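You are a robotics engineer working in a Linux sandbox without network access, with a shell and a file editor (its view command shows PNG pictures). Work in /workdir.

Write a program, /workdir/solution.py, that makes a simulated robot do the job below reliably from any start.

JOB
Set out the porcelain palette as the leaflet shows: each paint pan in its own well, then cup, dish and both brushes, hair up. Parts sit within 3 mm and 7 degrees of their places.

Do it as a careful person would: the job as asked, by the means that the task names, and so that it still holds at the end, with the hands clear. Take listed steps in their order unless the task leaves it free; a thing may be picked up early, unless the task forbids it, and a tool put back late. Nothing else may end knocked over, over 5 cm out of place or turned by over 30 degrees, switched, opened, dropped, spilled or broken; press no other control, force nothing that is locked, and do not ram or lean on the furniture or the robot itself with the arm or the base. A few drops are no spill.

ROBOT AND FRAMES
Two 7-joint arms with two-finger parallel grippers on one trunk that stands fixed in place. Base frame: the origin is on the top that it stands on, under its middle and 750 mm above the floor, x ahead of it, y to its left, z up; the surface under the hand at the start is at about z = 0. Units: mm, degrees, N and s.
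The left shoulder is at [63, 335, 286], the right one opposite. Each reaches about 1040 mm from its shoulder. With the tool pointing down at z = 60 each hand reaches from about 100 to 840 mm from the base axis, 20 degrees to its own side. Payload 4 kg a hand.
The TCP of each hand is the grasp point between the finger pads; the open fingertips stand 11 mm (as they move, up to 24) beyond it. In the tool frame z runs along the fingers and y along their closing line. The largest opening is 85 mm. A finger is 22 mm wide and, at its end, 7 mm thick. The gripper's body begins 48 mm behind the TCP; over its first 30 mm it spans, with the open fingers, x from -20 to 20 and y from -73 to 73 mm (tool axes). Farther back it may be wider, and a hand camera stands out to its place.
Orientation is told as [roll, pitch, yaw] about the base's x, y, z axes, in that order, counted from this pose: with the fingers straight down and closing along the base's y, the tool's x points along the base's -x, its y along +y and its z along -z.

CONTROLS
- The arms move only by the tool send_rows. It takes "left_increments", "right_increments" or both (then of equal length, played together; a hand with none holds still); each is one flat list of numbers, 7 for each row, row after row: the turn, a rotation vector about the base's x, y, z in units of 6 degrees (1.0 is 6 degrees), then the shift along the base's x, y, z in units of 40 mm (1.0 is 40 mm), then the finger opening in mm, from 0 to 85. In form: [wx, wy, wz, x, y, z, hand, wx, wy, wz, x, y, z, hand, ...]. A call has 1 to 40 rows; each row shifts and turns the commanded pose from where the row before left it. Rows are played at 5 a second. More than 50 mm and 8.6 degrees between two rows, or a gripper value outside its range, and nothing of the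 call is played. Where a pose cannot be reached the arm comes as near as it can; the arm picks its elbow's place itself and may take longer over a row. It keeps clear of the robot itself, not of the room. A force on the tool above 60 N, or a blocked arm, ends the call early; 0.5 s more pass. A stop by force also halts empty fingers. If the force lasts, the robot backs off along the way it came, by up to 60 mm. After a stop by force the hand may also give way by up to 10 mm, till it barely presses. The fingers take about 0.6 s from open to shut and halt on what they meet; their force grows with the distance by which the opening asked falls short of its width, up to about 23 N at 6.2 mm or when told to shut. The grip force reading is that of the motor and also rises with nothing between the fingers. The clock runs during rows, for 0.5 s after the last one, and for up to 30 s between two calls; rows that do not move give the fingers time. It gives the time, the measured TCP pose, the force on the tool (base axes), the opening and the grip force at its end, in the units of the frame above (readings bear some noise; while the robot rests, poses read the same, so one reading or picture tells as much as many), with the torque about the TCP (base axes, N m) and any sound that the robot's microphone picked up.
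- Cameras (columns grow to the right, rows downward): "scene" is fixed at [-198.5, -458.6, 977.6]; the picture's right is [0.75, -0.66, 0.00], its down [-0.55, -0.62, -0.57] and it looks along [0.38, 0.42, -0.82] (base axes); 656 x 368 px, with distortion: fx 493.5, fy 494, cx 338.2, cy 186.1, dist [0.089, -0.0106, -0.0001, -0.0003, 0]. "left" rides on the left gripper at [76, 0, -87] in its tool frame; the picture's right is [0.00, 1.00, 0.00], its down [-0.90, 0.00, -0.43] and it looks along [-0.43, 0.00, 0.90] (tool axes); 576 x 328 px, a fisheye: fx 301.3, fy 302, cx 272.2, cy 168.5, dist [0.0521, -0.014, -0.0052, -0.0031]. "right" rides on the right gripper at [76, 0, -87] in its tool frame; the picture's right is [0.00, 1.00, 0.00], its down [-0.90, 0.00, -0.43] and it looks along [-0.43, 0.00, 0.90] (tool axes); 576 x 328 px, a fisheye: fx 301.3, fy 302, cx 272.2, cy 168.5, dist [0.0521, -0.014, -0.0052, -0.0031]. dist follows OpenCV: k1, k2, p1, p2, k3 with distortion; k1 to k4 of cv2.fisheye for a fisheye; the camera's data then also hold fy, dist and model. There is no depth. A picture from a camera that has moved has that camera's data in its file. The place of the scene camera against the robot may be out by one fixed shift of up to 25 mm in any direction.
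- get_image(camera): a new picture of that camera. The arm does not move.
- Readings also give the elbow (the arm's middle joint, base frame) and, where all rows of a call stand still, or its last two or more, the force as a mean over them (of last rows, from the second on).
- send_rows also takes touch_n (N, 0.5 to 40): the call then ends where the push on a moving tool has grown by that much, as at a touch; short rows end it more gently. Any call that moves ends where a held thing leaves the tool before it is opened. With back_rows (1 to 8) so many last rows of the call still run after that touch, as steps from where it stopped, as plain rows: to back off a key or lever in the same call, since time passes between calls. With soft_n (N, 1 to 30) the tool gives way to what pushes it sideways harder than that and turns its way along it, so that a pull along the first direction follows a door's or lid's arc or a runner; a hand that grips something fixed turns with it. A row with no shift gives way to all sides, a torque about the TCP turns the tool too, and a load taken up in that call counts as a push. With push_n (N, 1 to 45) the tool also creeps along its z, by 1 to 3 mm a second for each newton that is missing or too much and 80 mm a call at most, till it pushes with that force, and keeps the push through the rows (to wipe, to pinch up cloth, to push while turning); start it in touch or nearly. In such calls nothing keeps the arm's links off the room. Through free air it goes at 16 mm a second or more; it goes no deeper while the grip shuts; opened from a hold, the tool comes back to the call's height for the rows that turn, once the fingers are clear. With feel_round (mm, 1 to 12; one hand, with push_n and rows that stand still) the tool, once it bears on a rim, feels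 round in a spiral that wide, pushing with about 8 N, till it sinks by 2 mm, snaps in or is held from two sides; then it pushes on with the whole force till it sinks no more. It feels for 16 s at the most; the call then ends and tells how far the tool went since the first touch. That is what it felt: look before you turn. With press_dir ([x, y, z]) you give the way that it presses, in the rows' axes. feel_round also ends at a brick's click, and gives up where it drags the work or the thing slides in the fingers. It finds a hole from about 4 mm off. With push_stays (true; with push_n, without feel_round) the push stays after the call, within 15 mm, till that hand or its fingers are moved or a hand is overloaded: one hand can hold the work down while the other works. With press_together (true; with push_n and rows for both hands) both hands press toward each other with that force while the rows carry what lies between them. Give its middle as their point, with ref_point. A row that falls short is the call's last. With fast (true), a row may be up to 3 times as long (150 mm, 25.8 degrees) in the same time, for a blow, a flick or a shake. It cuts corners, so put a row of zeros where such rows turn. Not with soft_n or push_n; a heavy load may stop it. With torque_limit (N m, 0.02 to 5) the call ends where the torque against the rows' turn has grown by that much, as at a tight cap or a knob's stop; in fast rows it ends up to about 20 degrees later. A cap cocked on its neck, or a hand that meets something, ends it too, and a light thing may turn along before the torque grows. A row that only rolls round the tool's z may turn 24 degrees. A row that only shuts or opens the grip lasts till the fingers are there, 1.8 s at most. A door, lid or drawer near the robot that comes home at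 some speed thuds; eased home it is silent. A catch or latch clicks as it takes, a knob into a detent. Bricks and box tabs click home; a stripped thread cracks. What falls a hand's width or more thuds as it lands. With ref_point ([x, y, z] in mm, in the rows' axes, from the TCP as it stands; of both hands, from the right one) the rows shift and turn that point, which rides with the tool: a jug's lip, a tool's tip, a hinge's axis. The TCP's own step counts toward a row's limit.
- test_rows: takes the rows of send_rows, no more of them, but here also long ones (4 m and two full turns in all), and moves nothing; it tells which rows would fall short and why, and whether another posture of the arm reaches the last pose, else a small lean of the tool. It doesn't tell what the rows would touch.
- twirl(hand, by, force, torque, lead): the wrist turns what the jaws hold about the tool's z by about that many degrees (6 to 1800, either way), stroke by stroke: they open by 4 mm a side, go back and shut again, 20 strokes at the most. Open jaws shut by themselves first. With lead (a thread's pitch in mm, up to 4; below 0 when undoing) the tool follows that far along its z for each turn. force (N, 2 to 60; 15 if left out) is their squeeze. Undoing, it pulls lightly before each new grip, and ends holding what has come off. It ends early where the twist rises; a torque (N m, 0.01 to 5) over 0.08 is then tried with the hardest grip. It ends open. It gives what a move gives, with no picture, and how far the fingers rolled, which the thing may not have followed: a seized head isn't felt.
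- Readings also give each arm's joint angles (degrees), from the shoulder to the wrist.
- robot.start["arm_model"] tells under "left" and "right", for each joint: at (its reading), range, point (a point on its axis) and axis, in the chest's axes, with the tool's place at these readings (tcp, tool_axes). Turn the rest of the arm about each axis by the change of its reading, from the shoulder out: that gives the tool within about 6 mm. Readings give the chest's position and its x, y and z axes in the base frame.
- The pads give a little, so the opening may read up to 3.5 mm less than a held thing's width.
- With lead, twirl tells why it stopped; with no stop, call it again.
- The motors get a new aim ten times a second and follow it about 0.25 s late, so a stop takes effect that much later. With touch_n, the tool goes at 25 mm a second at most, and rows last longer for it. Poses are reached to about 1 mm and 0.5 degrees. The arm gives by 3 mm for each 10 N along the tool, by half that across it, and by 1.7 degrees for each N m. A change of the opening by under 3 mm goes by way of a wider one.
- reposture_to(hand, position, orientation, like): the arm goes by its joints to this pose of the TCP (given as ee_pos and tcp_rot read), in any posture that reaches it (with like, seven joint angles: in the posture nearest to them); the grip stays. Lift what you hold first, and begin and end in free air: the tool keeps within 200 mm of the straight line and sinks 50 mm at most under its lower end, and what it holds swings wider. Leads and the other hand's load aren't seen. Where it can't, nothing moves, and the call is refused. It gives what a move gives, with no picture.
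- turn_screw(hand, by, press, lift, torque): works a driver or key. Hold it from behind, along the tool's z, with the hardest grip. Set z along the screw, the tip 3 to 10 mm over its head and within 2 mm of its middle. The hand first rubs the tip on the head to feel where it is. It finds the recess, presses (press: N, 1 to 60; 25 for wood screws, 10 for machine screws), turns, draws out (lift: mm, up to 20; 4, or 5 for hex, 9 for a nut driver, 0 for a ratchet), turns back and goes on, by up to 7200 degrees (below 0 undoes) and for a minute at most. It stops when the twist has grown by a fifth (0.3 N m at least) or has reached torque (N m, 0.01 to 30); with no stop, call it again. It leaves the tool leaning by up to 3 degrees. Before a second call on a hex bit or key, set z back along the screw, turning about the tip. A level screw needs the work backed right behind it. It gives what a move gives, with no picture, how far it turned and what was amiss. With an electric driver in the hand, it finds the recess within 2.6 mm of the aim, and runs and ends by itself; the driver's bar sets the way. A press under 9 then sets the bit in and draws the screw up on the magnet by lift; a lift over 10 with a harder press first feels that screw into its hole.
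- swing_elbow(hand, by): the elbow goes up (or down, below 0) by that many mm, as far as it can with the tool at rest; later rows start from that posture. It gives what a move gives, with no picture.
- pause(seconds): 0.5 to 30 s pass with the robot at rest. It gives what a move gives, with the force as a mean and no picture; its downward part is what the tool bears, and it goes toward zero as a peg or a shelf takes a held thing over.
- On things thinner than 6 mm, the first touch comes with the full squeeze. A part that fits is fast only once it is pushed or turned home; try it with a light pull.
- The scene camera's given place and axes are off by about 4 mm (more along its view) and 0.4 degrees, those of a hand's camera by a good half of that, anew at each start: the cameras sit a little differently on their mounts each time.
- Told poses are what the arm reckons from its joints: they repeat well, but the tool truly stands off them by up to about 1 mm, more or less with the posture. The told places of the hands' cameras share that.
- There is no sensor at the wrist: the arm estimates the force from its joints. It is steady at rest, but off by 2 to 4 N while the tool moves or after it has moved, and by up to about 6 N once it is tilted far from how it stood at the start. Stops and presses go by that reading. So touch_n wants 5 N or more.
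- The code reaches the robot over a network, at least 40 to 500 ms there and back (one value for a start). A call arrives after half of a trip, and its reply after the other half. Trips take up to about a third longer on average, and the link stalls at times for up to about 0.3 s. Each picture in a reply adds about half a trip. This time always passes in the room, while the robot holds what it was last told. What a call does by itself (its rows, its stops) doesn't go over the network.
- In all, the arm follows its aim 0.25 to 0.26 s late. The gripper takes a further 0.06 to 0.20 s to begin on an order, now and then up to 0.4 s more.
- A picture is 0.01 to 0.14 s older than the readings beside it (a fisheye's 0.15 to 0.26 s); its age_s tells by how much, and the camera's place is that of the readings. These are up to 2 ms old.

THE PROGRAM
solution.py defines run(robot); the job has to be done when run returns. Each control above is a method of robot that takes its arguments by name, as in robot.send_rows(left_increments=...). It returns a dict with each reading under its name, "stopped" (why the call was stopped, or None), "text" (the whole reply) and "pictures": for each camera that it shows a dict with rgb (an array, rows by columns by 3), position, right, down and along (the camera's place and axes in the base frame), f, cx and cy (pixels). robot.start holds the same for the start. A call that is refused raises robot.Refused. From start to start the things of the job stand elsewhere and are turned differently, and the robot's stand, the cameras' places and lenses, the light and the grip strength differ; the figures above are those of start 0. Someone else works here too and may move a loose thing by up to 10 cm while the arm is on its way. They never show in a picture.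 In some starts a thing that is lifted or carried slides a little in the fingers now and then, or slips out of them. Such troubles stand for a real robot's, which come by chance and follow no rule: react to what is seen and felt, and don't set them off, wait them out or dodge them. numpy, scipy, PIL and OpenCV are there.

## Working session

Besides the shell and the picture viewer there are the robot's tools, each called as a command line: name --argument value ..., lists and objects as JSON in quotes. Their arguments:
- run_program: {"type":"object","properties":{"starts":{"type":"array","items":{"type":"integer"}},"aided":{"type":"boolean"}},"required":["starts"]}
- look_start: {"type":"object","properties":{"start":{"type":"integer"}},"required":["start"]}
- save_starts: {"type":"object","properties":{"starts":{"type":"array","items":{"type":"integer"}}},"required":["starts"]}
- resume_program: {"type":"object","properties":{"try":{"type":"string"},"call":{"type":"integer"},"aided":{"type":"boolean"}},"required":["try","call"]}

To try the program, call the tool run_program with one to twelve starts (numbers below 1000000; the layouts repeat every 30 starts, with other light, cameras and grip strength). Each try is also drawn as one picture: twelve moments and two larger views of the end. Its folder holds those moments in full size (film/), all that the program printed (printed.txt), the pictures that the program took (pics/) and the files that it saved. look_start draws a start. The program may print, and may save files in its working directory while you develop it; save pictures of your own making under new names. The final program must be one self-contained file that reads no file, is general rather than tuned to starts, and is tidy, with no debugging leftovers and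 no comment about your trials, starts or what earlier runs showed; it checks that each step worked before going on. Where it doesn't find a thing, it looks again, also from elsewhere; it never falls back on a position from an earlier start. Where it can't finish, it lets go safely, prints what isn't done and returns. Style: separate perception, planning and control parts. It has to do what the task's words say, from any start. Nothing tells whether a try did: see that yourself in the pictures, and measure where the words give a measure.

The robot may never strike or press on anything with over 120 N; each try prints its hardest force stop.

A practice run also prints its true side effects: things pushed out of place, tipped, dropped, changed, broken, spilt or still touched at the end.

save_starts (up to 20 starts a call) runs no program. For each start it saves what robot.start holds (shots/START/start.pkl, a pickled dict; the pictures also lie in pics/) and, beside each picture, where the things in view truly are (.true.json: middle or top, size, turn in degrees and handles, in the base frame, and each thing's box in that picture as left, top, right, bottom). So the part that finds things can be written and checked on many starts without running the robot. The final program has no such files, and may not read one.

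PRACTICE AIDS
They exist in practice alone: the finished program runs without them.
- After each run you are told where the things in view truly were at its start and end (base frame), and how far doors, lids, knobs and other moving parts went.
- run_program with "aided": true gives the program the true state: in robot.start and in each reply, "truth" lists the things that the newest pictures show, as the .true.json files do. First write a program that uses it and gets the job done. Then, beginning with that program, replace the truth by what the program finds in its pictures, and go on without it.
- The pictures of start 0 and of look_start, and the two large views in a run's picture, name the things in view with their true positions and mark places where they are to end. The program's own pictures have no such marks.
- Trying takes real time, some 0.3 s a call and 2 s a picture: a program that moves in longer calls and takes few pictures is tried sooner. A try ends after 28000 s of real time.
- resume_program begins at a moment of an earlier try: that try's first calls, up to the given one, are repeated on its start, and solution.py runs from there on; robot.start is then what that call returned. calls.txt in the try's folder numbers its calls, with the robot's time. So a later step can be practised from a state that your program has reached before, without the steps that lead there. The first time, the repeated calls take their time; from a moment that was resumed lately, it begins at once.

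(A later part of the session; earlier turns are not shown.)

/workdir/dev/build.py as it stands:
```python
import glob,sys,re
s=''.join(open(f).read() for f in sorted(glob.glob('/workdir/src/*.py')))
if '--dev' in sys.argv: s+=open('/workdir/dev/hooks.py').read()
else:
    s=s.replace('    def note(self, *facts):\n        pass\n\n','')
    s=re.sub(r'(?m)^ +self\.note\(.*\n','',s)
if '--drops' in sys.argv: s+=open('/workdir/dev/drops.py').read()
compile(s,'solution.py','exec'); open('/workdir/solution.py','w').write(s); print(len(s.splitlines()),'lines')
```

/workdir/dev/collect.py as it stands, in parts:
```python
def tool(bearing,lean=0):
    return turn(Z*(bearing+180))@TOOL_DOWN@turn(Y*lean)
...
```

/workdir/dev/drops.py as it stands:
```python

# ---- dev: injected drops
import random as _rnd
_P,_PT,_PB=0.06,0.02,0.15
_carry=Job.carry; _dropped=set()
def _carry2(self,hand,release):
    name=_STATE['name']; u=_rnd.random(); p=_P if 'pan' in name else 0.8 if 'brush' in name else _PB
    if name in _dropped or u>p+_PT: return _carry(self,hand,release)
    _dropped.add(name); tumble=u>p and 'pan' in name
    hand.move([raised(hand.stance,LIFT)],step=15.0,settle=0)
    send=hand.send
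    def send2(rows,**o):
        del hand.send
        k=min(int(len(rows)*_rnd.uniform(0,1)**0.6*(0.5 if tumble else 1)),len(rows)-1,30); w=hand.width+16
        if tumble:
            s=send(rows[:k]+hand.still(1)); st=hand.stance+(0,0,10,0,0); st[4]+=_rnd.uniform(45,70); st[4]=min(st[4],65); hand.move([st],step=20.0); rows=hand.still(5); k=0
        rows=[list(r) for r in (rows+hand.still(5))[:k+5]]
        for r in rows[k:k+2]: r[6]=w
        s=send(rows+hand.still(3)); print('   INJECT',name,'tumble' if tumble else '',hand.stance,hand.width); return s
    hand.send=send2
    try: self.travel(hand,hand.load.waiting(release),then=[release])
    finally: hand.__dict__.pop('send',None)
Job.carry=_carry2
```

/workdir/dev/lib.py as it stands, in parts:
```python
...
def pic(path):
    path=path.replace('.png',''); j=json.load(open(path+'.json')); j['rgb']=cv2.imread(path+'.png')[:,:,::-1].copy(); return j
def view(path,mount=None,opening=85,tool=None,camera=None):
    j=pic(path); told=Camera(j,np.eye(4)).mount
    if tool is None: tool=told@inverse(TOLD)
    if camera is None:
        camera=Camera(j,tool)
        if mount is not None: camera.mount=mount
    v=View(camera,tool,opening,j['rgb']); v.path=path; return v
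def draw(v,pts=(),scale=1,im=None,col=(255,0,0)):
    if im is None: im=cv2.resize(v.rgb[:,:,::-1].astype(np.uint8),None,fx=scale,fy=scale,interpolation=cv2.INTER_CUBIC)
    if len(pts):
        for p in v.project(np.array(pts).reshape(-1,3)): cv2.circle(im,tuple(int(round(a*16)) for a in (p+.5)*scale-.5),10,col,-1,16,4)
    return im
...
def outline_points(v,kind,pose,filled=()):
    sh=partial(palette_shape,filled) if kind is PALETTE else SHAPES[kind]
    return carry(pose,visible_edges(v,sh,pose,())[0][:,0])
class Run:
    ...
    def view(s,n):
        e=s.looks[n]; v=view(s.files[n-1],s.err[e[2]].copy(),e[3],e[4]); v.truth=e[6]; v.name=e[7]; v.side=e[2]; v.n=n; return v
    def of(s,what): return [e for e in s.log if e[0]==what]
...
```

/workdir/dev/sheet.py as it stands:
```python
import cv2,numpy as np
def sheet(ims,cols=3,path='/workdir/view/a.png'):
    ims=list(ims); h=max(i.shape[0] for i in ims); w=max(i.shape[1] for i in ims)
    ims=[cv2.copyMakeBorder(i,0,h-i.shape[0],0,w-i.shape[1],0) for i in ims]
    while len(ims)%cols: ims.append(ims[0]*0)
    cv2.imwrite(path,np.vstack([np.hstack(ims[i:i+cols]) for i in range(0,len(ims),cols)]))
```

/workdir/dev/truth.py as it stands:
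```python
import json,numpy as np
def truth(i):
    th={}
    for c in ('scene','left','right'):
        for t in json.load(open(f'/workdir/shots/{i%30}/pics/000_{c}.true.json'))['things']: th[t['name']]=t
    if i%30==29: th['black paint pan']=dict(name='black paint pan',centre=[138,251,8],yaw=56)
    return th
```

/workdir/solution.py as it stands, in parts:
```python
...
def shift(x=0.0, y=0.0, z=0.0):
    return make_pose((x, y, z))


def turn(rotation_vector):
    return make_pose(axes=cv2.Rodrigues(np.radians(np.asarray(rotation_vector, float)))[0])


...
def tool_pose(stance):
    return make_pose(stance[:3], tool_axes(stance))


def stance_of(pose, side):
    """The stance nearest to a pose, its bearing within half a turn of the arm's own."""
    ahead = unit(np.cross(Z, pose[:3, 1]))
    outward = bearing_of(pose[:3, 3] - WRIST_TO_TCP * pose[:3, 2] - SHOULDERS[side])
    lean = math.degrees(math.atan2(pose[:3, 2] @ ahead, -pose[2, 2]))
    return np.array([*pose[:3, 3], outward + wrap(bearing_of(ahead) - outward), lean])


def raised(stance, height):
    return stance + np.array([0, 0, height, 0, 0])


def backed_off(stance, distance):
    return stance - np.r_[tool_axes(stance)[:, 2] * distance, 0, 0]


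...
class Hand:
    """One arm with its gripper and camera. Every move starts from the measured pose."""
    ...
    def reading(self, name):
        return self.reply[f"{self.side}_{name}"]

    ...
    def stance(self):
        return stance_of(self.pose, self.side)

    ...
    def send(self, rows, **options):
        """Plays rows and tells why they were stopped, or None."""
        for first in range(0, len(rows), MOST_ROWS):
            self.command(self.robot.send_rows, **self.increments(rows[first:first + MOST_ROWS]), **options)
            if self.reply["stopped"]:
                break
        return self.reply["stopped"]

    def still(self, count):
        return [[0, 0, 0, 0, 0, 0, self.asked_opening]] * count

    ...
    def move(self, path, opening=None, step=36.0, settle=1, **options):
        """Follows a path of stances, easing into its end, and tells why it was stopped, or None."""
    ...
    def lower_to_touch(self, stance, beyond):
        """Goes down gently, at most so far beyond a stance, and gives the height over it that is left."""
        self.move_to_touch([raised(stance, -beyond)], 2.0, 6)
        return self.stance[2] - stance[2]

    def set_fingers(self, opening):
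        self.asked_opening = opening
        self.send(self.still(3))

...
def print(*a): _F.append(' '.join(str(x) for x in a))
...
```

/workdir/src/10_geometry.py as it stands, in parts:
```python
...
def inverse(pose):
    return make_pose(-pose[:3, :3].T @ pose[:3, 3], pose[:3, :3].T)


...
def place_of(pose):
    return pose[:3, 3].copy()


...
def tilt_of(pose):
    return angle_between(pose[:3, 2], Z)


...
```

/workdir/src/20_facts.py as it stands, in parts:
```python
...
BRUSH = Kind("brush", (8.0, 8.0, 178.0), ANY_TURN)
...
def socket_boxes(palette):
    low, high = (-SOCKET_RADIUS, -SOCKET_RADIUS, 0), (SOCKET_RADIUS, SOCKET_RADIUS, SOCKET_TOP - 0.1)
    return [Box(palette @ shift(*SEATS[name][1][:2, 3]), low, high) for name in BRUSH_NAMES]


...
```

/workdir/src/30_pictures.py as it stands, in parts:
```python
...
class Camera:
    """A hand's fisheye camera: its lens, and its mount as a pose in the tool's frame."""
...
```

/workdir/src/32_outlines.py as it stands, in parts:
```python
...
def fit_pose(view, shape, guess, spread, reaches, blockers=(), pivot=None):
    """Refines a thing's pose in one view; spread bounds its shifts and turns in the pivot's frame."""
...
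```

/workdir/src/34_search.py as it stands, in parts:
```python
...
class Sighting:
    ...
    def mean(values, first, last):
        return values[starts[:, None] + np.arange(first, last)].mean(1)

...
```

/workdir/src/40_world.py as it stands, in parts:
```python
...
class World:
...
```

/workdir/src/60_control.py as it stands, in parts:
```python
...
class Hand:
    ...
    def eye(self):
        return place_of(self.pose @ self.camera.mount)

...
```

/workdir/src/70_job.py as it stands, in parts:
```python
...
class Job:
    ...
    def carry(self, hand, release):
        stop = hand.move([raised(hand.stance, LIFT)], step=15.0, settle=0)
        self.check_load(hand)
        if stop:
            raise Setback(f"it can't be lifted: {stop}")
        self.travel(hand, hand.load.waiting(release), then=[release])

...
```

```bash
cd /workdir && for d in runs/01[45]_* runs/02[35]_*; do echo -n "$(basename $d | sed s/_start/_/) "; awk '/^red brush [0-9]/,/^black brush [0-9]/' $d/log.txt | grep -E "pick|over seat|touch|felt|placed" | tail -4 | sed -E 's/   over seat pic [0-9]+ w [0-9.]+ d \[[^]]*\] \[[^]]*\]//; s/ 30.0 pic.*//; s/placed pic [0-9]+ \(array\(//; s/stopped in.*//; s/ +/ /g' | tr '\n' '|' | cut -c1-210; echo; done | grep -v '^$'; sed -n '/def brush_grasps/,/def [a-z_]*(/p' src/50_planning.py; grep -n "def " src/50_planning.py
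```

```text
014_60  pick right [ 343.24 -402.27 36.78 -8.43 -30. ]| 7 10 true-est [-0.29 0.63 0.38] tilt 0| touch [-0.1 -0.13 -0.37 -0.01 0. ]| [-2.81, 1.37, 89.3 ]), 2)|
014_61  pick right [ 458.2 -237.84 36.87 8.87 -22. ]| 10 10 true-est [ 0.16 0.25 -1.16] tilt 0| touch [-0.21 0.18 -0.78 0.01 0.2 ]| [ 0.35, 0.28, 89.3 ]), 0)|
014_62  pick right [ 226.06 -323.1 36.78 9.75 -30. ]| 9 10 true-est [-0.35 0.27 -0.24] tilt 0| touch [ 0.16 0.84 0.01 0.1 -0.1 ]| [-0.25, -1.05, 89.3 ]), 0)|
014_63  pick right [ 244.85 -309.37 36.78 -5.03 -30. ]| 8 10 true-est [-0.06 -0.06 -1.25] tilt 0| touch [-0.32 -0.27 0.04 -0.13 0.4 ]| [-1.57, 1.28, 89.3 ]), 2)|
014_64  pick right [ 290.67 -382.82 36.78 -8.18 -30. ]| 9 10 true-est [-0.37 -0.22 -0.98] tilt 1| touch [ 0.19 -0.05 -0.05 -0.04 -0. ]| [-1.18, 0.56, 89.3 ]), 0)|
014_65  pick right [ 313.22 -524.17 36.78 -4.92 -30. ]| 8 10 true-est [1.63 0.81 0.35] tilt 0| touch [-0.77 0.09 -0.27 -0.05 0.4 ]| [ 1.53, -1.3 , 89.3 ]), 0)|
014_66  pick right [ 265.18 -227.95 36.78 26.47 -30. ]| 2 10 true-est [-0.45 0.76 -0.12] tilt 0| touch [-0.75 -0.09 0.3 -0.03 -0.1 ]| [-0.77, -0.17, 89.3 ]), 0)|
014_67  pick right [ 279.55 -264.8 36.78 3.93 -30. ]| 9 10 true-est [ 0.4 0.19 -0.46] tilt 0| touch [ 0.41 0.02 -0.65 0. -0.31]| [-0.63, 0.27, 89.3 ]), 0)|
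014_68  pick right [ 259.98 -352.91 36.78 7.24 -30. ]| 8 10 true-est [-0.49 -0.35 0.3 ] tilt 2| touch [0.3 0.22 0.5 0.08 0.11]| [-0.74, -0.16, 89.3 ]), 0)|
014_69  pick right [ 331.91 -352.47 36.78 -12.35 -30. ]| 10 10 true-est [-0.14 -0.49 -0.55] tilt 1| touch [-0.66 0.24 0.41 0.27 0. ]| [-2.92, -1.29, 89.3 ]), 2)|
014_70  pick right [ 470.43 -299.72 36.78 19.59 -30. ]| 0 10 true-est [1.14 0.15 0.7 ] tilt 2| touch [ 0.06 -0.62 -0.01 -0.09 -0.39]| [-0.02, 0.91, 89.3 ]), 1)|
014_71  6 10 true-est [-0.11 -0.43 -0.36] tilt 0| touch [-0.08 1.1 29.15 0.06 -0.39]| felt [-0.58 -1.7 -1.15 -0.18 0.21] | [ 2.09, 3.31, 89.3 ]), 2)|
015_72  pick right [ 357.91 -241.23 35.25 -19.07 -45. ]| 6 10 true-est [ 0.53 -0.55 -0.25] tilt 0| touch [-0. 0.68 -0.07 -0.14 0.01]| [ 0.33, -0.6 , 89.3 ]), 0)|
015_73  pick left [ 244.08 -380.73 27.48 -120.44 30. ]| 0 0 true-est [ 1.27 0.8 -0.85] tilt 1| touch [-0.57 -0.64 0.96 -0.03 0.4 ]| [ 1.25, 2.57, 89.3 ]), 2)|
015_74  pick right [ 233.17 -356.29 36.78 20.06 -30. ]| 10 10 true-est [ 0.16 0.33 -0.28] tilt 0| touch [-0.24 0.07 0.04 -0.19 0.3 ]| [-1.34, 0.63, 89.3 ]), 0)|
015_75  pick right [ 355.77 -304.46 36.18 -11.33 -38. ]| 9 10 true-est [-0.59 0.86 -0.28] tilt 0| touch [-0.42 0.44 0.49 -0.16 -0.1 ]| [-0.15, -0.92, 89.3 ]), 0)|
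015_76  pick right [ 449.27 -326.88 36.78 -15.46 -30. ]| 10 10 true-est [0.27 1.04 0.02] tilt 0| touch [-0.23 0. -0.02 0.08 0.09]| [ 0.24, -0.08, 89.3 ]), 0)|
015_77  pick right [ 282.02 -373.06 36.78 2.3 -30. ]| 9 10 true-est [-0.21 -0.09 0.31] tilt 0| touch [ 0.34 -0.18 0.2 0.22 -0.1 ]| [-0.03, -0.39, 89.3 ]), 0)|
015_78  pick right [ 352.27 -292.96 36.78 19.87 -30. ]| 8 10 true-est [-0.28 -0.82 -0.46] tilt 0| touch [-0.07 0.23 -0.14 -0. 0.01]| [ 0.03, 0.91, 89.3 ]), 0)|
015_79  pick right [ 309.47 -420.96 36.78 13.01 -30. ]| 8 10 true-est [ 0.39 -0.04 -1.03] tilt 0| touch [-0.26 -0.49 -0.31 -0.01 -0.19]| [ 2.36, 0.99, 89.3 ]), 2)|
015_80  pick right [ 296.15 -294.25 36.78 -12.29 -30. ]| 7 10 true-est [ 0.2 -0.15 0.38] tilt 0| touch [-0.18 0.36 -0.42 -0.05 0.21]| [-0.53, -0.11, 89.3 ]), 0)|
015_81  pick right [ 323.61 -403.55 36.78 -10.74 -30. ]| 10 10 true-est [ 0.14 0.15 -0.07] tilt 1| touch [-0.2 0.03 0.1 0.01 0.4 ]| [-0.43, -0.37, 89.3 ]), 0)|
015_82  pick right [ 284.16 -420.99 36.78 34.29 -30. ]| 9 10 true-est [-0.27 0.35 -0.98] tilt 0| touch [-0.05 -0.13 0.06 -0.09 -0.09]| [-0.5 , -0.26, 89.3 ]), 0)|
015_92  pick right [ 225.5 -323.21 36.78 8.79 -30. ]| 9 10 true-est [ 0.47 -0.35 -1.14] tilt 1| touch [ 0.47 0.2 -0.44 -0.25 -0. ]| [-0.27, 0.6 , 89.3 ]), 0)|
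023_82  pick right [ 284.19 -420.73 36.78 34.47 -30. ]| 9 10 true-est [-0.58 0.05 0.19] tilt 1| touch [-0.57 -0.49 0.52 -0.11 -0. ]| [-0.22, -0.67, 89.3 ]), 1)|
023_93  pick right [ 245.2 -308.59 36.78 -5.18 -30. ]| 9 10 true-est [0.53 0.62 0.13] tilt 0| touch [-0.15 -0.04 -0.07 0.11 -0.01]| [-0.21, 1.68, 89.3 ]), 2)|
023_95  pick right [ 312.39 -524.08 36.78 -4.05 -30. ]| 8 10 true-est [-1.23 0.25 -0.78] tilt 0| touch [0.03 0.49 0.33 0.02 0.01]| [-1.48, 0.46, 89.3 ]), 0)|
023_96  pick right [ 262.96 -228.44 36.78 26.61 -30. ]| 1 5 true-est [ 0.79 -0.18 -0.37] tilt 0| touch [-0.46 -0.46 -0.53 -0.02 0. ]| [-0.7 , 0.09, 89.3 ]), 0)|
025_30  pick right [ 342.68 -402.66 36.78 -8.46 -30. ]| 9 10 true-est [-0.47 0.37 -0.45] tilt 0| touch [-0.08 0.17 -0.43 0.1 0.2 ]| [-0.33, 0.53, 89.3 ]), 0)|
025_31  pick right [ 457.94 -237.74 36.87 8.82 -22. ]| 10 10 true-est [ 0.14 -0.16 -1.2 ] tilt 0| touch [-0.05 0.27 -0.5 0.04 0.29]| [ 0.09, 0.59, 89.3 ]), 0)|
025_32  pick right [ 226.58 -323.44 36.78 9.61 -30. ]| 10 10 true-est [ 0.34 0.21 -0.92] tilt 0| touch [-0.09 0.17 0.19 -0.19 -0.11]| [-0.72, -1. , 89.3 ]), 0)|
025_34  pick right [ 291.16 -382.36 36.78 -8.2 -30. ]| 7 10 true-est [ 0.65 -0.15 0.44] tilt 0| touch [-0.09 0.01 -0.15 0. 0.1 ]| [ 2.25, 0.73, 89.3 ]), 2)|
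025_35  pick right [ 312.67 -523.44 36.78 -3.85 -30. ]| 9 10 true-est [ 1. 0.19 -0.2 ] tilt 0| touch [ 0.65 0.46 -0.81 0.1 0.2 ]| [ 2.92, 0.87, 89.3 ]), 2)|
025_37  pick right [ 279.94 -264.31 36.78 3.84 -30. ]| 9 10 true-est [0.23 1.12 0.17] tilt 0| touch [-0.27 0.41 -0.05 0.02 0.2 ]| [ 0.04, -1. , 89.3 ]), 0)|
025_38  pick right [ 260.18 -353.5 36.78 7.59 -30. ]| 10 10 true-est [-0.29 -0.39 -0.48] tilt 0| touch [-0.15 0.23 0.08 -0.24 0.1 ]| [-0.61, 0.01, 89.3 ]), 0)|
025_39  pick right [ 330.95 -352.68 36.78 -12.34 -30. ]| 8 10 true-est [-0.13 0.15 0.17] tilt 0| touch [-0.1 0.01 -0.05 0.01 0.11]| [ 2.23, 0.58, 89.3 ]), 2)|
025_40  pick right [ 470.85 -299.67 36.78 19.64 -30. ]| 8 10 true-est [-0.29 0.3 -0.16] tilt 0| touch [-0.19 0.43 -0.42 -0.14 0.01]| [ 0.54, 0.22, 89.3 ]), 0)|
025_42  pick right [ 357.82 -241.43 35.25 -18.58 -45. ]| 6 10 true-est [-0.44 -0.4 0.27] tilt 0| touch [-0.32 0.27 0.27 0.4 -0.09]| [-2.4 , 0.33, 89.3 ]), 2)|
025_43  pick left [ 244.56 -380.91 27.48 -120.29 30. ]| 0 0 true-est [ 1.25 -0.25 -0.21] tilt 0| touch [-0.05 -1.17 0.9 0.02 0.2 ]| [ 1.45, -1.7 , 89.3 ]), 2)|
025_44  pick right [ 233.27 -356.3 36.78 20.1 -30. ]| 10 10 true-est [ 0.01 -0.37 -0.09] tilt 1| touch [-0.06 0.23 0.25 0.06 0.21]| [ 1.72, -1.85, 89.3 ]), 2)|
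14:def tool_axes(stances):
21:def tool_pose(stance):
25:def stance_of(pose, side):
33:def raised(stance, height):
37:def backed_off(stance, distance):
41:def stance_with_camera_over(point, height, bearing, lean):
48:def parking_stance(side):
52:def survey_stances(side):
59:def search_points(table, first):
68:def in_steps(stances, length, angle):
78:def arm_posture(side, stances):
88:def strain(side, stances):
106:def hand_balls(opening):
118:def load_balls(kind, held):
139:    def hover(self):
143:    def balls(self):
146:    def waiting(self, release):
152:    def upright_lean(self):
156:    def righting(self):
172:    def is_like(self, other):
175:    def tool_for_upright(self, goal, bearing):
180:    def stance_for(self, goal, now):
201:def centred(held, kind):
210:def grip_stance(point, corner_height, bearing, lean, width):
218:def ways_to_grip(part, for_table):
238:def ways_to_grip_stray(part):
257:    def __init__(self, world, part=None):
265:    def distances(self, points):
270:    def clearance(self, stances, balls):
275:    def can_slide(self, side, stance, opening):
280:    def grasps(self, part, stances_now, for_table=False):
297:    def releases(self, grasp, goal):
314:    def transfers(self, grasps, goal):
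324:    def next_move(self, seat, stances_now, refused):
326:        def grasps(for_table):
343:    def righting_move(self, grasps, stances_now):
356:    def moves_to_table(self, grasp, lean):
367:    def course(self, grasp, release):
374:    def free_points(self, room, near):
383:    def free_spots(self, kind, near):
390:    def viewpoints(self, side, point, height, spin, best_lean=5.0):
404:    def routes(self, side, start, goal, balls):
427:def aim_after_touch(target, eye, pose, kind, excess):
437:def release_opening(width):
```

```bash
cd /workdir && for s in 35 34 39 44; do grep -E "^(red|black) brush [0-9]" runs/025_start$s/log.txt | tr '\n' ' '; t=$(grep -E "^black brush [0-9]" runs/025_start$s/log.txt | head -1 | awk '{print $3}'); awk -v t=$t '$2>t-14 && $2<t+0.6' runs/025_start$s/calls.txt | tr '\n' ';'; echo; done; sed -n 201,255p src/50_planning.py; sed -n 437,440p src/50_planning.py; awk '/^red brush [0-9]/,/^black brush [0-9]/' runs/025_start35/log.txt | cut -c1-200
```

```text
red brush 673.9 black brush 713.7 371 700.5 s send_rows;372 700.9 s get_image;373 703.3 s send_rows;374 704.8 s send_rows;375 709.9 s send_rows;376 711.6 s send_rows;377 713.7 s send_rows;378 714.1 s get_image;
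red brush 654.7 black brush 688.4 423 677.0 s send_rows;424 677.1 s get_image;425 679.2 s send_rows;426 680.4 s send_rows;427 685.1 s send_rows;428 686.5 s send_rows;429 688.4 s send_rows;430 688.5 s get_image;
red brush 639.0 black brush 677.8 388 665.1 s send_rows;389 665.4 s get_image;390 667.6 s send_rows;391 669.2 s send_rows;392 674.3 s send_rows;393 675.9 s send_rows;394 677.8 s send_rows;395 678.2 s get_image;
red brush 669.2 black brush 709.9 393 697.2 s send_rows;394 697.5 s get_image;395 699.9 s send_rows;396 701.3 s send_rows;397 706.2 s send_rows;398 708.0 s send_rows;399 709.9 s send_rows;400 710.2 s get_image;
def centred(held, kind):
    """A part's pose in the tool once the closing fingers have centred and squared it."""
    across = held[1, :3] * (1, 1, 0) if kind in (BRUSH, CUP) else np.round(held[1, :3])
    now = held[:3, :3] @ unit(across)
    grip = carry(held, Z * (BRUSH_GRIP_AT if kind is BRUSH else kind.size[2] / 2))
    square = turn(unit(np.cross(now, Y)) * angle_between(now, Y))
    return shift(grip[0], 0, grip[2]) @ square @ shift(*-grip) @ held


def grip_stance(point, corner_height, bearing, lean, width):
    """The stance that has the pads on a point, with their lowest corner at a height."""
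    axes = tool_axes([0, 0, 0, bearing, lean])
    tip = np.r_[point[:2], corner_height + FINGER_WIDTH / 2 * abs(axes[2, 0])]
    tip += unit(np.cross(Z, axes[:, 1])) * np.clip(lean / 5, -6, 6)
    return np.r_[tip - axes[:, 2] * fingertip(width), bearing, lean]


def ways_to_grip(part, for_table):
    """Stances, widths and costs of the ways to grip a part, to seat it or to set it on the table."""
    if part.astray:
        yield from ways_to_grip_stray(part)
        return
    if part.kind is BRUSH:
        point, hair = carry(part.pose, Z * BRUSH_GRIP_AT), bearing_of(part.pose[:3, 2])
        corner = max(point[2] - (3.0 if for_table else 9.5), 1.2)
        for (bearing, sign), lean in itertools.product(((hair, -1), (hair + 180, 1)), (30, 22, 38, 45)):
            yield (grip_stance(point, corner, bearing, sign * lean, BRUSH.size[0]), BRUSH.size[0],
                   abs(lean - 30) / 30 + (sign > 0))
        return
    corner = part.pose[2, 3] + (GRIP_HEIGHTS[part.kind] if not for_table or part.kind is CUP else 2.5)
    leans = (0, 10, -10, 20, -20) + ((25, -25, 30, -30, 35, -35, 40, -40, 50) if for_table else ())
    for quarter, lean in itertools.product(np.arange(0, 4, 1 / 3 if part.kind is CUP else 1), leans):
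        width = part.kind.size[1 - int(quarter) % 2]
        stance = grip_stance(place_of(part.pose), corner, yaw_of(part.pose) + 90 * quarter, lean, width)
        yield stance, width, (lean / 15) ** 2 + 0.5 * (width > min(part.kind.size[:2]))


def ways_to_grip_stray(part):
    """The same for a part in any pose: the fingers close across walls that stand about plumb."""
    kind, axes = part.kind, part.pose[:3, :3].T
    points, heights, lines = [part.middle()], (-5.5, -0.5, 3.0), zip(axes, kind.size)
    if kind is CUP:
        lines = [(unit(np.cross(axes[2], Z + 0.1 * side)), kind.size[0]) for side in (X, Y, -X, -Y)]
    elif kind is BRUSH:
        points, heights = carry(part.pose, np.outer((85, 110, 60, 35, 15), Z)), (-5.5, -4.0, -2.5, -1.0)
        lines = [(unit(np.cross(axes[2], Z)), kind.size[0])]
    for (line, width), point, sign, above in itertools.product(lines, points, (1, -1), heights):
        cost = 6 * abs(line[2]) + above / 6 + np.linalg.norm(point - part.middle()) / 50
        for lean in (0, 15, -15, 25, -25, -32, 40, 50) if abs(line[2]) < 0.45 else ():
            stance = grip_stance(point, point[2] + above, bearing_of(np.cross(Z, sign * line)), lean, width)
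            yield stance, width, cost + (lean / 35) ** 2


class Planner:
    """Chooses grasps, releases and routes for one part among the present obstacles."""
def release_opening(width):
    return width + 9


red brush 673.9
   pick right [ 312.67 -523.44   36.78   -3.85  -30.  ] 30.0 pic 85 j3 10.0
   gripped pic 86 w 8.1 d [-0.06 -0.    0.05] [ 0. -0. -0.] 10 10 true-est [-0.52  0.24  0.28] tilt 90
   over seat pic 87 w 8.1 d [ 0.01 -0.32  0.17] [ 0. -0. -0.] 9 10 true-est [ 1.    0.19 -0.2 ] tilt 0
   pal 95 98 95 98 [ 0.57 -0.26  0.46 -0.01 -0.03 -0.1 ]
   touch [ 0.65  0.46 -0.81  0.1   0.2 ]
   placed pic 88 (array([ 2.92,  0.87, 89.3 ]), 2)
   seating red brush True pic 88 48 56 [ 0.03  0.69  0.6  -0.39  1.46 -0.  ]
black brush 713.7
```

```bash
cd /workdir && python3 dev/build.py && cat >> solution.py <<'EOF'


def run(robot):
    np.set_printoptions(suppress=True, precision=1)
    hand = Hand(robot, "right"); hand.asked_opening = 0.0
    def show(t):
        tr = [t for t in robot.get_image(camera="right")["truth"] if "red mop" in t["name"]]
        print(t, hand.stance, "F", hand.reading("contact_force"), hand.width, [(x["centre"], x["tilt"], x.get("foot_top_z")) for x in tr], tr[0] if t == "start" else "")
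    show("start")
    hand.set_fingers(17.0); show("open")
    hand.send(hand.still(10)); show("wait")
    for w in (12.0, 9.0, 17.0, 8.3, 17.0, 0.0, 8.5, 17.0):
        hand.set_fingers(w); show(f"to {w}")
    s = hand.stance
    hand.move([backed_off(s, 12), backed_off(s, 70)], step=20.0); show("off")
EOF
```

```text
2316 lines
```

resume_program --try "025_start35" --call 375 --aided true

```text
start 35: the program ran to its end; ended at 738 s after 24 calls; force stops 0; side effects: none; picture: runs/026_start35/film.png
truly, at the start (base frame, mm): porcelain palette middle [370.0, -140.0, 23.0], turned -90.0 degrees; yellow paint pan middle [422.0, -337.0, 8.0], turned 107.0 degrees; orange paint pan middle [434.0, 206.0, 8.0], turned 144.0 degrees; red paint pan middle [541.0, -418.0, 8.0], turned -44.0 degrees; pink paint pan middle [146.0, -99.0, 8.0], turned -129.0 degrees; purple paint pan middle [493.0, 169.0, 8.0], turned -120.0 degrees; blue paint pan middle [490.0, -129.0, 8.0], turned -47.0 degrees; teal paint pan middle [371.0, 207.0, 8.0], turned 44.0 degrees; green paint pan middle [496.0, -247.0, 8.0], turned -172.0 degrees; ochre paint pan middle [172.0, -426.0, 8.0], turned 60.0 degrees; brown paint pan middle [219.0, -263.0, 8.0], turned -144.0 degrees; grey paint pan middle [447.0, 120.0, 8.0], turned 60.0 degrees; black paint pan middle [224.0, 281.0, 8.0], turned 55.0 degrees; water cup middle [136.0, 165.0, 25.0], turned 163.0 degrees; mixing dish middle [226.0, 40.0, 10.0], turned -45.0 degrees; red mop brush middle [330.0, -525.0, 20.0], turned -94.0 degrees
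truly, at the end (base frame, mm): porcelain palette middle [370.0, -140.0, 23.0], turned -90.0 degrees; yellow paint pan middle [361.0, -37.0, 17.0], turned 90.0 degrees; orange paint pan middle [361.0, -79.0, 17.0], turned 90.0 degrees; red paint pan middle [361.0, -119.0, 17.0], turned 90.0 degrees; pink paint pan middle [361.0, -160.0, 17.0], turned -90.0 degrees; purple paint pan middle [361.0, -201.0, 17.0], turned -90.0 degrees; blue paint pan middle [361.0, -242.0, 17.0], turned -90.0 degrees; teal paint pan middle [310.0, -38.0, 17.0], turned 89.0 degrees; green paint pan middle [310.0, -78.0, 17.0], turned -90.0 degrees; ochre paint pan middle [310.0, -120.0, 17.0], turned 90.0 degrees; brown paint pan middle [310.0, -161.0, 17.0], turned -90.0 degrees; grey paint pan middle [310.0, -202.0, 17.0], turned 90.0 degrees; black paint pan middle [310.0, -242.0, 17.0], turned 90.0 degrees; water cup middle [420.0, -49.0, 35.0], turned 163.0 degrees; mixing dish middle [420.0, -122.0, 20.0], turned -90.0 degrees; red mop brush middle [421.0, -196.0, 105.0], turned -165.0 degrees
start [ 416.8 -178.7   86.4  -75.1   60.2] F [-0.9, -1.3, 1.2] 8.1 [([421.0, -195.0, 105.0], 0, [16.0, 194.0])] {'name': 'red mop brush', 'centre': [421.0, -195.0, 105.0], 'size': [11.0, 11.0, 178.0], 'yaw': -165.0, 'tilt': 0, 'foot_top_z': [16.0, 194.0]}
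open [ 416.8 -178.7   86.4  -75.1   60.2] F [-0.4, -0.9, 1.6] 17.1 [([421.0, -196.0, 105.0], 0, [16.0, 194.0])] 
wait [ 416.8 -178.7   86.3  -75.1   60.2] F [-0.1, -1.0, 0.6] 17.1 [([421.0, -196.0, 105.0], 0, [16.0, 194.0])] 
to 12.0 [ 416.8 -178.7   86.3  -75.1   60.2] F [0.4, -0.9, 0.2] 11.9 [([421.0, -196.0, 105.0], 0, [16.0, 194.0])] 
to 9.0 [ 416.8 -178.6   86.3  -75.1   60.2] F [-0.6, -1.4, 0.3] 8.4 [([421.0, -195.0, 105.0], 0, [16.0, 194.0])] 
to 17.0 [ 416.8 -178.6   86.2  -75.1   60.2] F [-0.1, -1.3, 0.2] 17.1 [([421.0, -196.0, 105.0], 0, [16.0, 194.0])] 
to 8.3 [ 416.8 -178.6   86.2  -75.1   60.2] F [-0.1, -0.8, -0.2] 8.4 [([421.0, -196.0, 105.0], 0, [16.0, 194.0])] 
to 17.0 [ 416.8 -178.6   86.2  -75.1   60.2] F [0.8, -0.2, 0.7] 16.5 [([421.0, -196.0, 105.0], 0, [16.0, 194.0])] 
to 0.0 [ 416.8 -178.6   86.2  -75.1   60.2] F [0.2, -0.1, 0.1] 8.1 [([421.0, -195.0, 105.0], 0, [16.0, 194.0])] 
to 8.5 [ 416.8 -178.6   86.1  -75.1   60.2] F [0.2, -0.1, -0.4] 9.3 [([421.0, -196.0, 105.0], 0, [16.0, 194.0])] 
to 17.0 [ 416.8 -178.5   86.1  -75.1   60.2] F [0.6, -1.1, -0.8] 17.1 [([421.0, -196.0, 105.0], 0, [16.0, 194.0])] 
off [ 401.3 -119.6  121.6  -75.1   60.2] F [-1.3, -1.7, 1.0] 17.1 [([421.0, -196.0, 105.0], 0, [16.0, 194.0])]
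```

```bash
cd /workdir && python3 dev/build.py && cat >> solution.py <<'EOF'


def run(robot):
    np.set_printoptions(suppress=True, precision=1)
    hand = Hand(robot, "right"); hand.asked_opening = 17.0
    def show(t):
        tr = [t for t in robot.get_image(camera="right")["truth"] if "red mop" in t["name"]]
        print(t, hand.stance, "F", hand.reading("contact_force"), hand.width, [(x["centre"], x["tilt"]) for x in tr])
    show("start")
    hand.send(hand.still(10)); show("wait")
    s = hand.stance
    hand.move([backed_off(s, 12), backed_off(s, 70)], step=20.0); show("off")
    for i in range(4): hand.send(hand.still(1)); show("later")
EOF
```

```text
2316 lines
```

resume_program --try "025_start35" --call 376 --aided true

```text
start 35: the program ran to its end; ended at 726 s after 14 calls; force stops 0; side effects: none; picture: runs/027_start35/film.png
truly, at the start (base frame, mm): porcelain palette middle [370.0, -140.0, 23.0], turned -90.0 degrees; yellow paint pan middle [422.0, -337.0, 8.0], turned 107.0 degrees; orange paint pan middle [434.0, 206.0, 8.0], turned 144.0 degrees; red paint pan middle [541.0, -418.0, 8.0], turned -44.0 degrees; pink paint pan middle [146.0, -99.0, 8.0], turned -129.0 degrees; purple paint pan middle [493.0, 169.0, 8.0], turned -120.0 degrees; blue paint pan middle [490.0, -129.0, 8.0], turned -47.0 degrees; teal paint pan middle [371.0, 207.0, 8.0], turned 44.0 degrees; green paint pan middle [496.0, -247.0, 8.0], turned -172.0 degrees; ochre paint pan middle [172.0, -426.0, 8.0], turned 60.0 degrees; brown paint pan middle [219.0, -263.0, 8.0], turned -144.0 degrees; grey paint pan middle [447.0, 120.0, 8.0], turned 60.0 degrees; black paint pan middle [224.0, 281.0, 8.0], turned 55.0 degrees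; water cup middle [136.0, 165.0, 25.0], turned 163.0 degrees; mixing dish middle [226.0, 40.0, 10.0], turned -45.0 degrees; red mop brush middle [330.0, -525.0, 20.0], turned -94.0 degrees
truly, at the end (base frame, mm): porcelain palette middle [370.0, -140.0, 23.0], turned -90.0 degrees; yellow paint pan middle [361.0, -37.0, 17.0], turned 90.0 degrees; orange paint pan middle [361.0, -79.0, 17.0], turned 90.0 degrees; red paint pan middle [361.0, -119.0, 17.0], turned 90.0 degrees; pink paint pan middle [361.0, -160.0, 17.0], turned -90.0 degrees; purple paint pan middle [361.0, -201.0, 17.0], turned -90.0 degrees; blue paint pan middle [361.0, -242.0, 17.0], turned -90.0 degrees; teal paint pan middle [310.0, -38.0, 17.0], turned 89.0 degrees; green paint pan middle [310.0, -78.0, 17.0], turned -90.0 degrees; ochre paint pan middle [310.0, -120.0, 17.0], turned 90.0 degrees; brown paint pan middle [310.0, -161.0, 17.0], turned -90.0 degrees; grey paint pan middle [310.0, -202.0, 17.0], turned 90.0 degrees; black paint pan middle [310.0, -242.0, 17.0], turned 90.0 degrees; water cup middle [420.0, -49.0, 35.0], turned 163.0 degrees; mixing dish middle [420.0, -122.0, 20.0], turned -90.0 degrees; red mop brush middle [422.0, -199.0, 105.0], turned -165.0 degrees
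start [ 416.8 -178.6   86.3  -75.1   60.2] F [-0.5, -1.2, -0.3] 17.1 [([422.0, -199.0, 105.0], 2)]
wait [ 416.8 -178.6   86.3  -75.1   60.2] F [-0.3, -0.9, 0.5] 17.1 [([422.0, -199.0, 105.0], 2)]
off [ 401.2 -119.6  121.7  -75.1   60.2] F [-0.4, -1.1, -1.1] 17.1 [([422.0, -199.0, 105.0], 2)]
later [ 401.1 -119.8  121.6  -75.2   60.2] F [-1.7, -2.4, -0.6] 17.1 [([422.0, -199.0, 105.0], 2)]
later [ 401.1 -119.8  121.5  -75.2   60.2] F [-0.7, -2.2, -0.3] 17.1 [([422.0, -199.0, 105.0], 2)]
later [ 401.1 -119.8  121.5  -75.1   60.2] F [-1.1, -2.6, -0.6] 17.1 [([422.0, -199.0, 105.0], 2)]
later [ 401.1 -119.8  121.5  -75.2   60.2] F [-0.6, -2.3, -1.0] 17.1 [([422.0, -199.0, 105.0], 2)]
```

```bash
cd /workdir && python3 dev/build.py && cat > dev/exp_release.py <<'EOF'


def run(robot):
    np.set_printoptions(suppress=True, precision=1)
    rng = np.random.default_rng(1)
    hand = Hand(robot, "right"); hand.asked_opening = 0.0
    def truth():
        return [t for t in robot.get_image(camera="right")["truth"] if "red mop" in t["name"]][0]
    S = hand.stance; foot = np.r_[np.array(truth()["centre"][:2]) + (0.3, -0.6), 15.7]
    ahead = np.r_[np.cos(np.radians(S[3])), np.sin(np.radians(S[3])), 0]; across = np.cross(Z, ahead)
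    def about_foot(stance, angle):
        return stance_of(shift(*foot) @ turn(across * angle) @ shift(*-foot) @ tool_pose(stance), "right")
    results = {}
    for i in range(VARIANT_CYCLES):
        variant = VARIANTS[i % len(VARIANTS)]
        T = about_foot(S, rng.normal(0, 0.5)) + np.r_[rng.normal(0, 0.5, 2), 0, 0, 0]
        hand.move([raised(T, 10)], step=4.0, settle=0)
        hand.lower_to_touch(T, 5)
        z = hand.stance[2]
        if variant: hand.move([raised(hand.stance, variant)], step=4.0)
        lifted = hand.stance[2] - z
        hand.set_fingers(17.0)
        hand.move([S], step=4.0, settle=3)
        t = truth(); off = np.array(t["centre"]) - foot
        results.setdefault(variant, []).append(f"{lifted:.1f}:{t['tilt']}" + (f"({off @ ahead:.1f},{off @ across:.1f})" if t["tilt"] else ""))
        lean = np.degrees(off @ ahead / 89) if t["tilt"] >= 2 else 0.0
        hand.move([about_foot(S, lean)], step=4.0)
        hand.set_fingers(0.0)
    for k, v in results.items(): print(k, " ".join(v))
    hand.set_fingers(17.0)
    s = hand.stance
    hand.move([backed_off(s, 12), backed_off(s, 70)], step=20.0)
EOF
cat dev/exp_release.py >> solution.py; echo 'VARIANTS, VARIANT_CYCLES = (0, 0.8, 2.0), 60' >> solution.py
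```

```text
2316 lines
```

resume_program --try "025_start35" --call 375 --aided true

```text
start 35: the program ran to its end; ended at 1439 s after 464 calls; force stops 0; side effects: none; picture: runs/028_start35/film.png
truly, at the start (base frame, mm): porcelain palette middle [370.0, -140.0, 23.0], turned -90.0 degrees; yellow paint pan middle [422.0, -337.0, 8.0], turned 107.0 degrees; orange paint pan middle [434.0, 206.0, 8.0], turned 144.0 degrees; red paint pan middle [541.0, -418.0, 8.0], turned -44.0 degrees; pink paint pan middle [146.0, -99.0, 8.0], turned -129.0 degrees; purple paint pan middle [493.0, 169.0, 8.0], turned -120.0 degrees; blue paint pan middle [490.0, -129.0, 8.0], turned -47.0 degrees; teal paint pan middle [371.0, 207.0, 8.0], turned 44.0 degrees; green paint pan middle [496.0, -247.0, 8.0], turned -172.0 degrees; ochre paint pan middle [172.0, -426.0, 8.0], turned 60.0 degrees; brown paint pan middle [219.0, -263.0, 8.0], turned -144.0 degrees; grey paint pan middle [447.0, 120.0, 8.0], turned 60.0 degrees; black paint pan middle [224.0, 281.0, 8.0], turned 55.0 degrees; water cup middle [136.0, 165.0, 25.0], turned 163.0 degrees; mixing dish middle [226.0, 40.0, 10.0], turned -45.0 degrees; red mop brush middle [330.0, -525.0, 20.0], turned -94.0 degrees
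truly, at the end (base frame, mm): porcelain palette middle [370.0, -140.0, 23.0], turned -90.0 degrees; yellow paint pan middle [361.0, -37.0, 17.0], turned 90.0 degrees; orange paint pan middle [361.0, -79.0, 17.0], turned 90.0 degrees; red paint pan middle [361.0, -119.0, 17.0], turned 90.0 degrees; pink paint pan middle [361.0, -160.0, 17.0], turned -90.0 degrees; purple paint pan middle [361.0, -201.0, 17.0], turned -90.0 degrees; blue paint pan middle [361.0, -242.0, 17.0], turned -90.0 degrees; teal paint pan middle [310.0, -38.0, 17.0], turned 89.0 degrees; green paint pan middle [310.0, -78.0, 17.0], turned -90.0 degrees; ochre paint pan middle [310.0, -120.0, 17.0], turned 90.0 degrees; brown paint pan middle [310.0, -161.0, 17.0], turned -90.0 degrees; grey paint pan middle [310.0, -202.0, 17.0], turned 90.0 degrees; black paint pan middle [310.0, -242.0, 17.0], turned 90.0 degrees; water cup middle [421.0, -49.0, 35.0], turned 163.0 degrees; mixing dish middle [421.0, -122.0, 20.0], turned -90.0 degrees; red mop brush middle [421.0, -196.0, 105.0], turned -166.0 degrees
0 0.0:0 0.0:0 0.0:0 0.0:0 0.0:0 0.0:2(-0.5,-3.3) 0.0:0 0.0:0 0.0:0 0.0:0 0.0:1(0.3,-0.4) 0.0:0 0.0:0 0.0:0 0.0:0 0.0:0 0.0:2(2.0,2.2) 0.0:0 0.0:0 0.0:2(-1.2,-2.1)
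0.8 0.8:1(1.5,0.3) 1.0:1(-0.7,-0.1) 0.7:1(1.0,-1.6) 1.0:2(3.0,-2.1) 0.6:1(-0.4,0.8) 0.9:0 0.8:0 0.7:0 0.7:0 0.5:0 0.9:0 0.7:0 0.5:1(1.5,0.3) 0.9:2(2.7,-3.1) 1.3:1(-0.7,-0.1) 0.9:0 0.8:2(-2.3,1.3) 0.8:2(-1.9,-0.8) 0.9:0 1.1:2(-2.8,-0.6)
2.0 2.2:0 2.4:2(-0.1,1.8) 1.7:2(-1.4,-3.0) 2.2:0 1.7:0 2.4:0 1.8:0 2.1:2(3.0,-2.1) 2.1:0 2.0:0 1.1:2(3.0,-2.1) 2.0:2(-2.8,-0.6) 2.4:1(-0.9,-1.1) 1.4:2(2.5,0.1) 1.8:0 2.0:0 1.3:2(3.2,-1.2) 2.2:0 2.0:0 2.3:0
```

```bash
cd /workdir && python3 dev/build.py && python3 - <<'EOF'
s=open('/workdir/dev/exp_release.py').read()
s=s.replace('''        if variant: hand.move([raised(hand.stance, variant)], step=4.0)
''','''        if "press" in variant: hand.move([raised(hand.stance, -1.0)], step=4.0)
        if "narrow" in variant: hand.set_fingers(9.5); hand.send(hand.still(5))
        if "light" in variant: hand.set_fingers(4.5); hand.set_fingers(8.0); hand.send(hand.still(3))
''').replace('''f"{lifted:.1f}:{t['tilt']}"''','''f"{t['tilt']}"''')
open('/workdir/solution.py','a').write(s+'VARIANTS, VARIANT_CYCLES = ("plain", "press", "narrow", "light"), 120\n')
EOF
```

```text
2316 lines
```

resume_program --try "025_start35" --call 375 --aided true

```text
start 35: the program ran to its end; ended at 2334 s after 1024 calls; force stops 0; side effects: none; picture: runs/029_start35/film.png
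truly, at the start (base frame, mm): porcelain palette middle [370.0, -140.0, 23.0], turned -90.0 degrees; yellow paint pan middle [422.0, -337.0, 8.0], turned 107.0 degrees; orange paint pan middle [434.0, 206.0, 8.0], turned 144.0 degrees; red paint pan middle [541.0, -418.0, 8.0], turned -44.0 degrees; pink paint pan middle [146.0, -99.0, 8.0], turned -129.0 degrees; purple paint pan middle [493.0, 169.0, 8.0], turned -120.0 degrees; blue paint pan middle [490.0, -129.0, 8.0], turned -47.0 degrees; teal paint pan middle [371.0, 207.0, 8.0], turned 44.0 degrees; green paint pan middle [496.0, -247.0, 8.0], turned -172.0 degrees; ochre paint pan middle [172.0, -426.0, 8.0], turned 60.0 degrees; brown paint pan middle [219.0, -263.0, 8.0], turned -144.0 degrees; grey paint pan middle [447.0, 120.0, 8.0], turned 60.0 degrees; black paint pan middle [224.0, 281.0, 8.0], turned 55.0 degrees; water cup middle [136.0, 165.0, 25.0], turned 163.0 degrees; mixing dish middle [226.0, 40.0, 10.0], turned -45.0 degrees; red mop brush middle [330.0, -525.0, 20.0], turned -94.0 degrees
truly, at the end (base frame, mm): porcelain palette middle [370.0, -140.0, 23.0], turned -90.0 degrees; yellow paint pan middle [361.0, -37.0, 17.0], turned 90.0 degrees; orange paint pan middle [361.0, -79.0, 17.0], turned 90.0 degrees; red paint pan middle [361.0, -119.0, 17.0], turned 90.0 degrees; pink paint pan middle [361.0, -160.0, 17.0], turned -90.0 degrees; purple paint pan middle [361.0, -201.0, 17.0], turned -90.0 degrees; blue paint pan middle [361.0, -242.0, 17.0], turned -90.0 degrees; teal paint pan middle [310.0, -38.0, 17.0], turned 89.0 degrees; green paint pan middle [310.0, -78.0, 17.0], turned -90.0 degrees; ochre paint pan middle [310.0, -120.0, 17.0], turned 90.0 degrees; brown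 paint pan middle [310.0, -161.0, 17.0], turned -90.0 degrees; grey paint pan middle [311.0, -202.0, 17.0], turned 90.0 degrees; black paint pan middle [310.0, -242.0, 17.0], turned 90.0 degrees; water cup middle [421.0, -49.0, 35.0], turned 163.0 degrees; mixing dish middle [421.0, -122.0, 20.0], turned -90.0 degrees; red mop brush middle [421.0, -196.0, 105.0], turned -167.0 degrees
plain 0 0 2(-3.1,-1.6) 0 0 1(-0.7,-0.1) 1(1.5,0.3) 1(1.5,0.3) 0 0 3(3.2,-1.2) 1(1.3,-0.6) 2(-0.5,-3.3) 2(-2.8,-0.6) 0 0 0 0 2(0.8,-2.6) 0 0 0 0 0 2(-1.9,-0.8) 0 1(1.5,0.3) 2(3.5,-0.2) 0 0
press 1(1.5,0.3) 0 0 0 0 1(-0.7,-0.1) 2(3.5,-0.2) 2(1.7,-2.8) 2(2.5,0.1) 0 2(1.1,2.5) 0 0 2(-2.8,-0.6) 0 0 0 0 2(3.5,-0.2) 0 2(-2.1,-1.8) 0 0 0 2(-0.1,1.8) 2(-1.9,-0.8) 0 0 2(3.5,-0.2) 0
narrow 0 2(-2.6,0.4) 0 1(1.3,-0.6) 0 0 0 0 0 0 2(-1.6,0.1) 0 1(1.5,0.3) 0 1(0.3,-0.4) 0 0 0 0 0 0 0 0 0 0 1(1.5,0.3) 1(1.3,-0.6) 0 0 2(3.5,-0.2)
light 2(2.0,-1.9) 3(-2.1,2.3) 2(1.1,2.5) 0 0 1(0.6,0.6) 0 2(-1.4,1.1) 0 0 1(0.3,-0.4) 0 2(3.5,-0.2) 0 2(-2.6,0.4) 2(3.2,-1.2) 0 0 0 0 0 2(1.7,-2.8) 2(0.8,-2.6) 0 2(0.8,1.5) 0 0 2(-2.6,0.4) 2(3.5,-0.2) 1(0.1,-1.4)
```

```bash
cd /workdir && ls runs/029_start35/pics | head -8; ls runs/029_start35/pics | wc -l; cat > dev/t_x.py <<'EOF'
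from lib import *
r=Run('025_start35'); W=World(*r.room); name='red brush'
e=[e for e in r.of('over seat') if e[2]=='brush'][0]; W.palette=e[5]; W.placed=list(e[6]); held=e[4]
files=sorted([f for f in glob.glob('/workdir/runs/029_start35/pics/*right.png')],key=lambda f:int(f.split('/')[-1].split('_')[0]))
rows=[l.split()[1:] for l in open('/workdir/runs/029_start35/printed.txt') if l.split()[0] in('plain','press','narrow','light')]
res=[rows[i%4][i//4] for i in range(120)]
files=files[-120:]
# the told mount of this start
m0=r.looks[6][5] if r.looks[6][2]=='right' else r.looks[1][5]
ims=[]
for f,t in zip(files,res):
    j=pic(f); told=Camera(j,np.eye(4)).mount; tool=told@inverse(m0)
    v=view(f,r.err['right'].copy(),17.0,tool)
    seat=W.seat(name); guess=tool@held; guess=shift(*(place_of(seat)-place_of(guess))*(1,1,0))@guess
    st=stance_of(tool,'right'); ahead=np.r_[np.cos(np.radians(st[3])),np.sin(np.radians(st[3])),0]; across=np.cross(Z,ahead)
    fit=fit_pose(v,brush_shape,guess,(0.4,0.4,0.3,2,2,0.01),(16,10,5,3,2),socket_boxes(W.palette))
    off=carry(fit.pose,Z*89)-place_of(seat)
    if t!='0' or len(sys.argv)>1: print(t,f'({off@ahead:.1f},{off@across:.1f})',fit.agreeing,fit.in_view,round(tilt_of(fit.pose),1))
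    else: ims.append((off@ahead,off@across,fit.support))
    if t.startswith('3'): cv2.imwrite('/workdir/view/a.png',draw(v,outline_points(v,BRUSH,fit.pose),2))
a=np.array(ims); print(a.mean(0),a.std(0),np.hypot(a[:,0],a[:,1]).max(),a[:,2].min())
EOF
cd dev; python3 t_x.py
```

```text
1006_right.json
1006_right.png
1016_right.json
1016_right.png
1024_right.json
1024_right.png
1032_right.json
1032_right.png
244
1(1.5,0.3) (2.4,-0.6) 35 54 1.6
2(2.0,-1.9) (3.1,-2.3) 38 54 2.3
2(-2.6,0.4) (-2.4,-0.5) 30 54 1.6
3(-2.1,2.3) (-1.7,1.4) 31 55 1.8
2(-3.1,-1.6) (-2.1,-1.6) 29 54 1.6
2(1.1,2.5) (2.2,1.5) 38 54 2.0
1(1.3,-0.6) (1.9,-1.6) 37 54 1.3
1(-0.7,-0.1) (-0.9,-0.7) 37 55 0.6
1(-0.7,-0.1) (-0.9,-1.1) 37 54 0.7
1(0.6,0.6) (0.8,-0.1) 33 54 0.6
1(1.5,0.3) (2.5,-0.4) 35 54 1.6
2(3.5,-0.2) (-0.1,-1.1) 24 54 0.4
1(1.5,0.3) (1.4,-0.2) 41 55 0.9
2(1.7,-2.8) (2.1,-3.0) 37 54 2.2
2(-1.4,1.1) (-1.0,0.9) 31 54 1.0
2(2.5,0.1) (3.9,-0.4) 38 54 2.5
3(3.2,-1.2) (2.3,-2.2) 31 54 1.8
2(1.1,2.5) (2.0,1.7) 32 54 1.9
2(-1.6,0.1) (-1.7,-1.0) 33 54 1.2
1(0.3,-0.4) (0.5,-1.3) 31 54 0.7
1(1.3,-0.6) (2.4,-1.4) 34 54 1.7
2(-0.5,-3.3) (-0.4,-3.5) 31 54 2.1
1(1.5,0.3) (1.8,-0.0) 36 54 1.1
2(3.5,-0.2) (-0.2,-0.8) 24 54 0.4
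2(-2.8,-0.6) (-2.3,-0.9) 31 54 1.6
2(-2.8,-0.6) (-2.0,-1.3) 33 54 1.5
1(0.3,-0.4) (0.4,-0.8) 38 54 0.5
2(-2.6,0.4) (-1.9,0.2) 33 54 1.2
2(3.2,-1.2) (2.0,-1.4) 29 54 1.4
2(0.8,-2.6) (1.7,-3.2) 36 54 2.2
2(3.5,-0.2) (2.6,-0.6) 32 54 1.6
2(-2.1,-1.8) (-0.8,-2.7) 31 54 1.7
2(1.7,-2.8) (2.8,-3.2) 39 54 2.6
2(0.8,-2.6) (1.0,-3.4) 34 54 2.1
2(-1.9,-0.8) (-1.0,-1.4) 36 54 0.8
2(-0.1,1.8) (0.6,1.4) 37 54 1.4
2(0.8,1.5) (1.5,1.4) 37 54 1.6
2(-1.9,-0.8) (-1.8,-1.9) 35 54 1.5
1(1.5,0.3) (2.1,-0.7) 43 54 1.4
1(1.5,0.3) (2.1,-0.6) 38 54 1.4
1(1.3,-0.6) (2.1,-1.2) 39 54 1.4
2(3.5,-0.2) (4.0,-0.6) 34 54 2.6
2(-2.6,0.4) (-2.1,-0.3) 34 54 1.4
2(3.5,-0.2) (2.3,-0.7) 28 54 1.5
2(3.5,-0.2) (1.8,-0.8) 29 54 1.2
2(3.5,-0.2) (2.5,-1.0) 27 54 1.7
1(0.1,-1.4) (0.5,-1.7) 38 55 0.9
[ 0.92 -0.86  0.67] [0.26 0.25 0.07] 1.7963095433061869 0.4444444444444444
```

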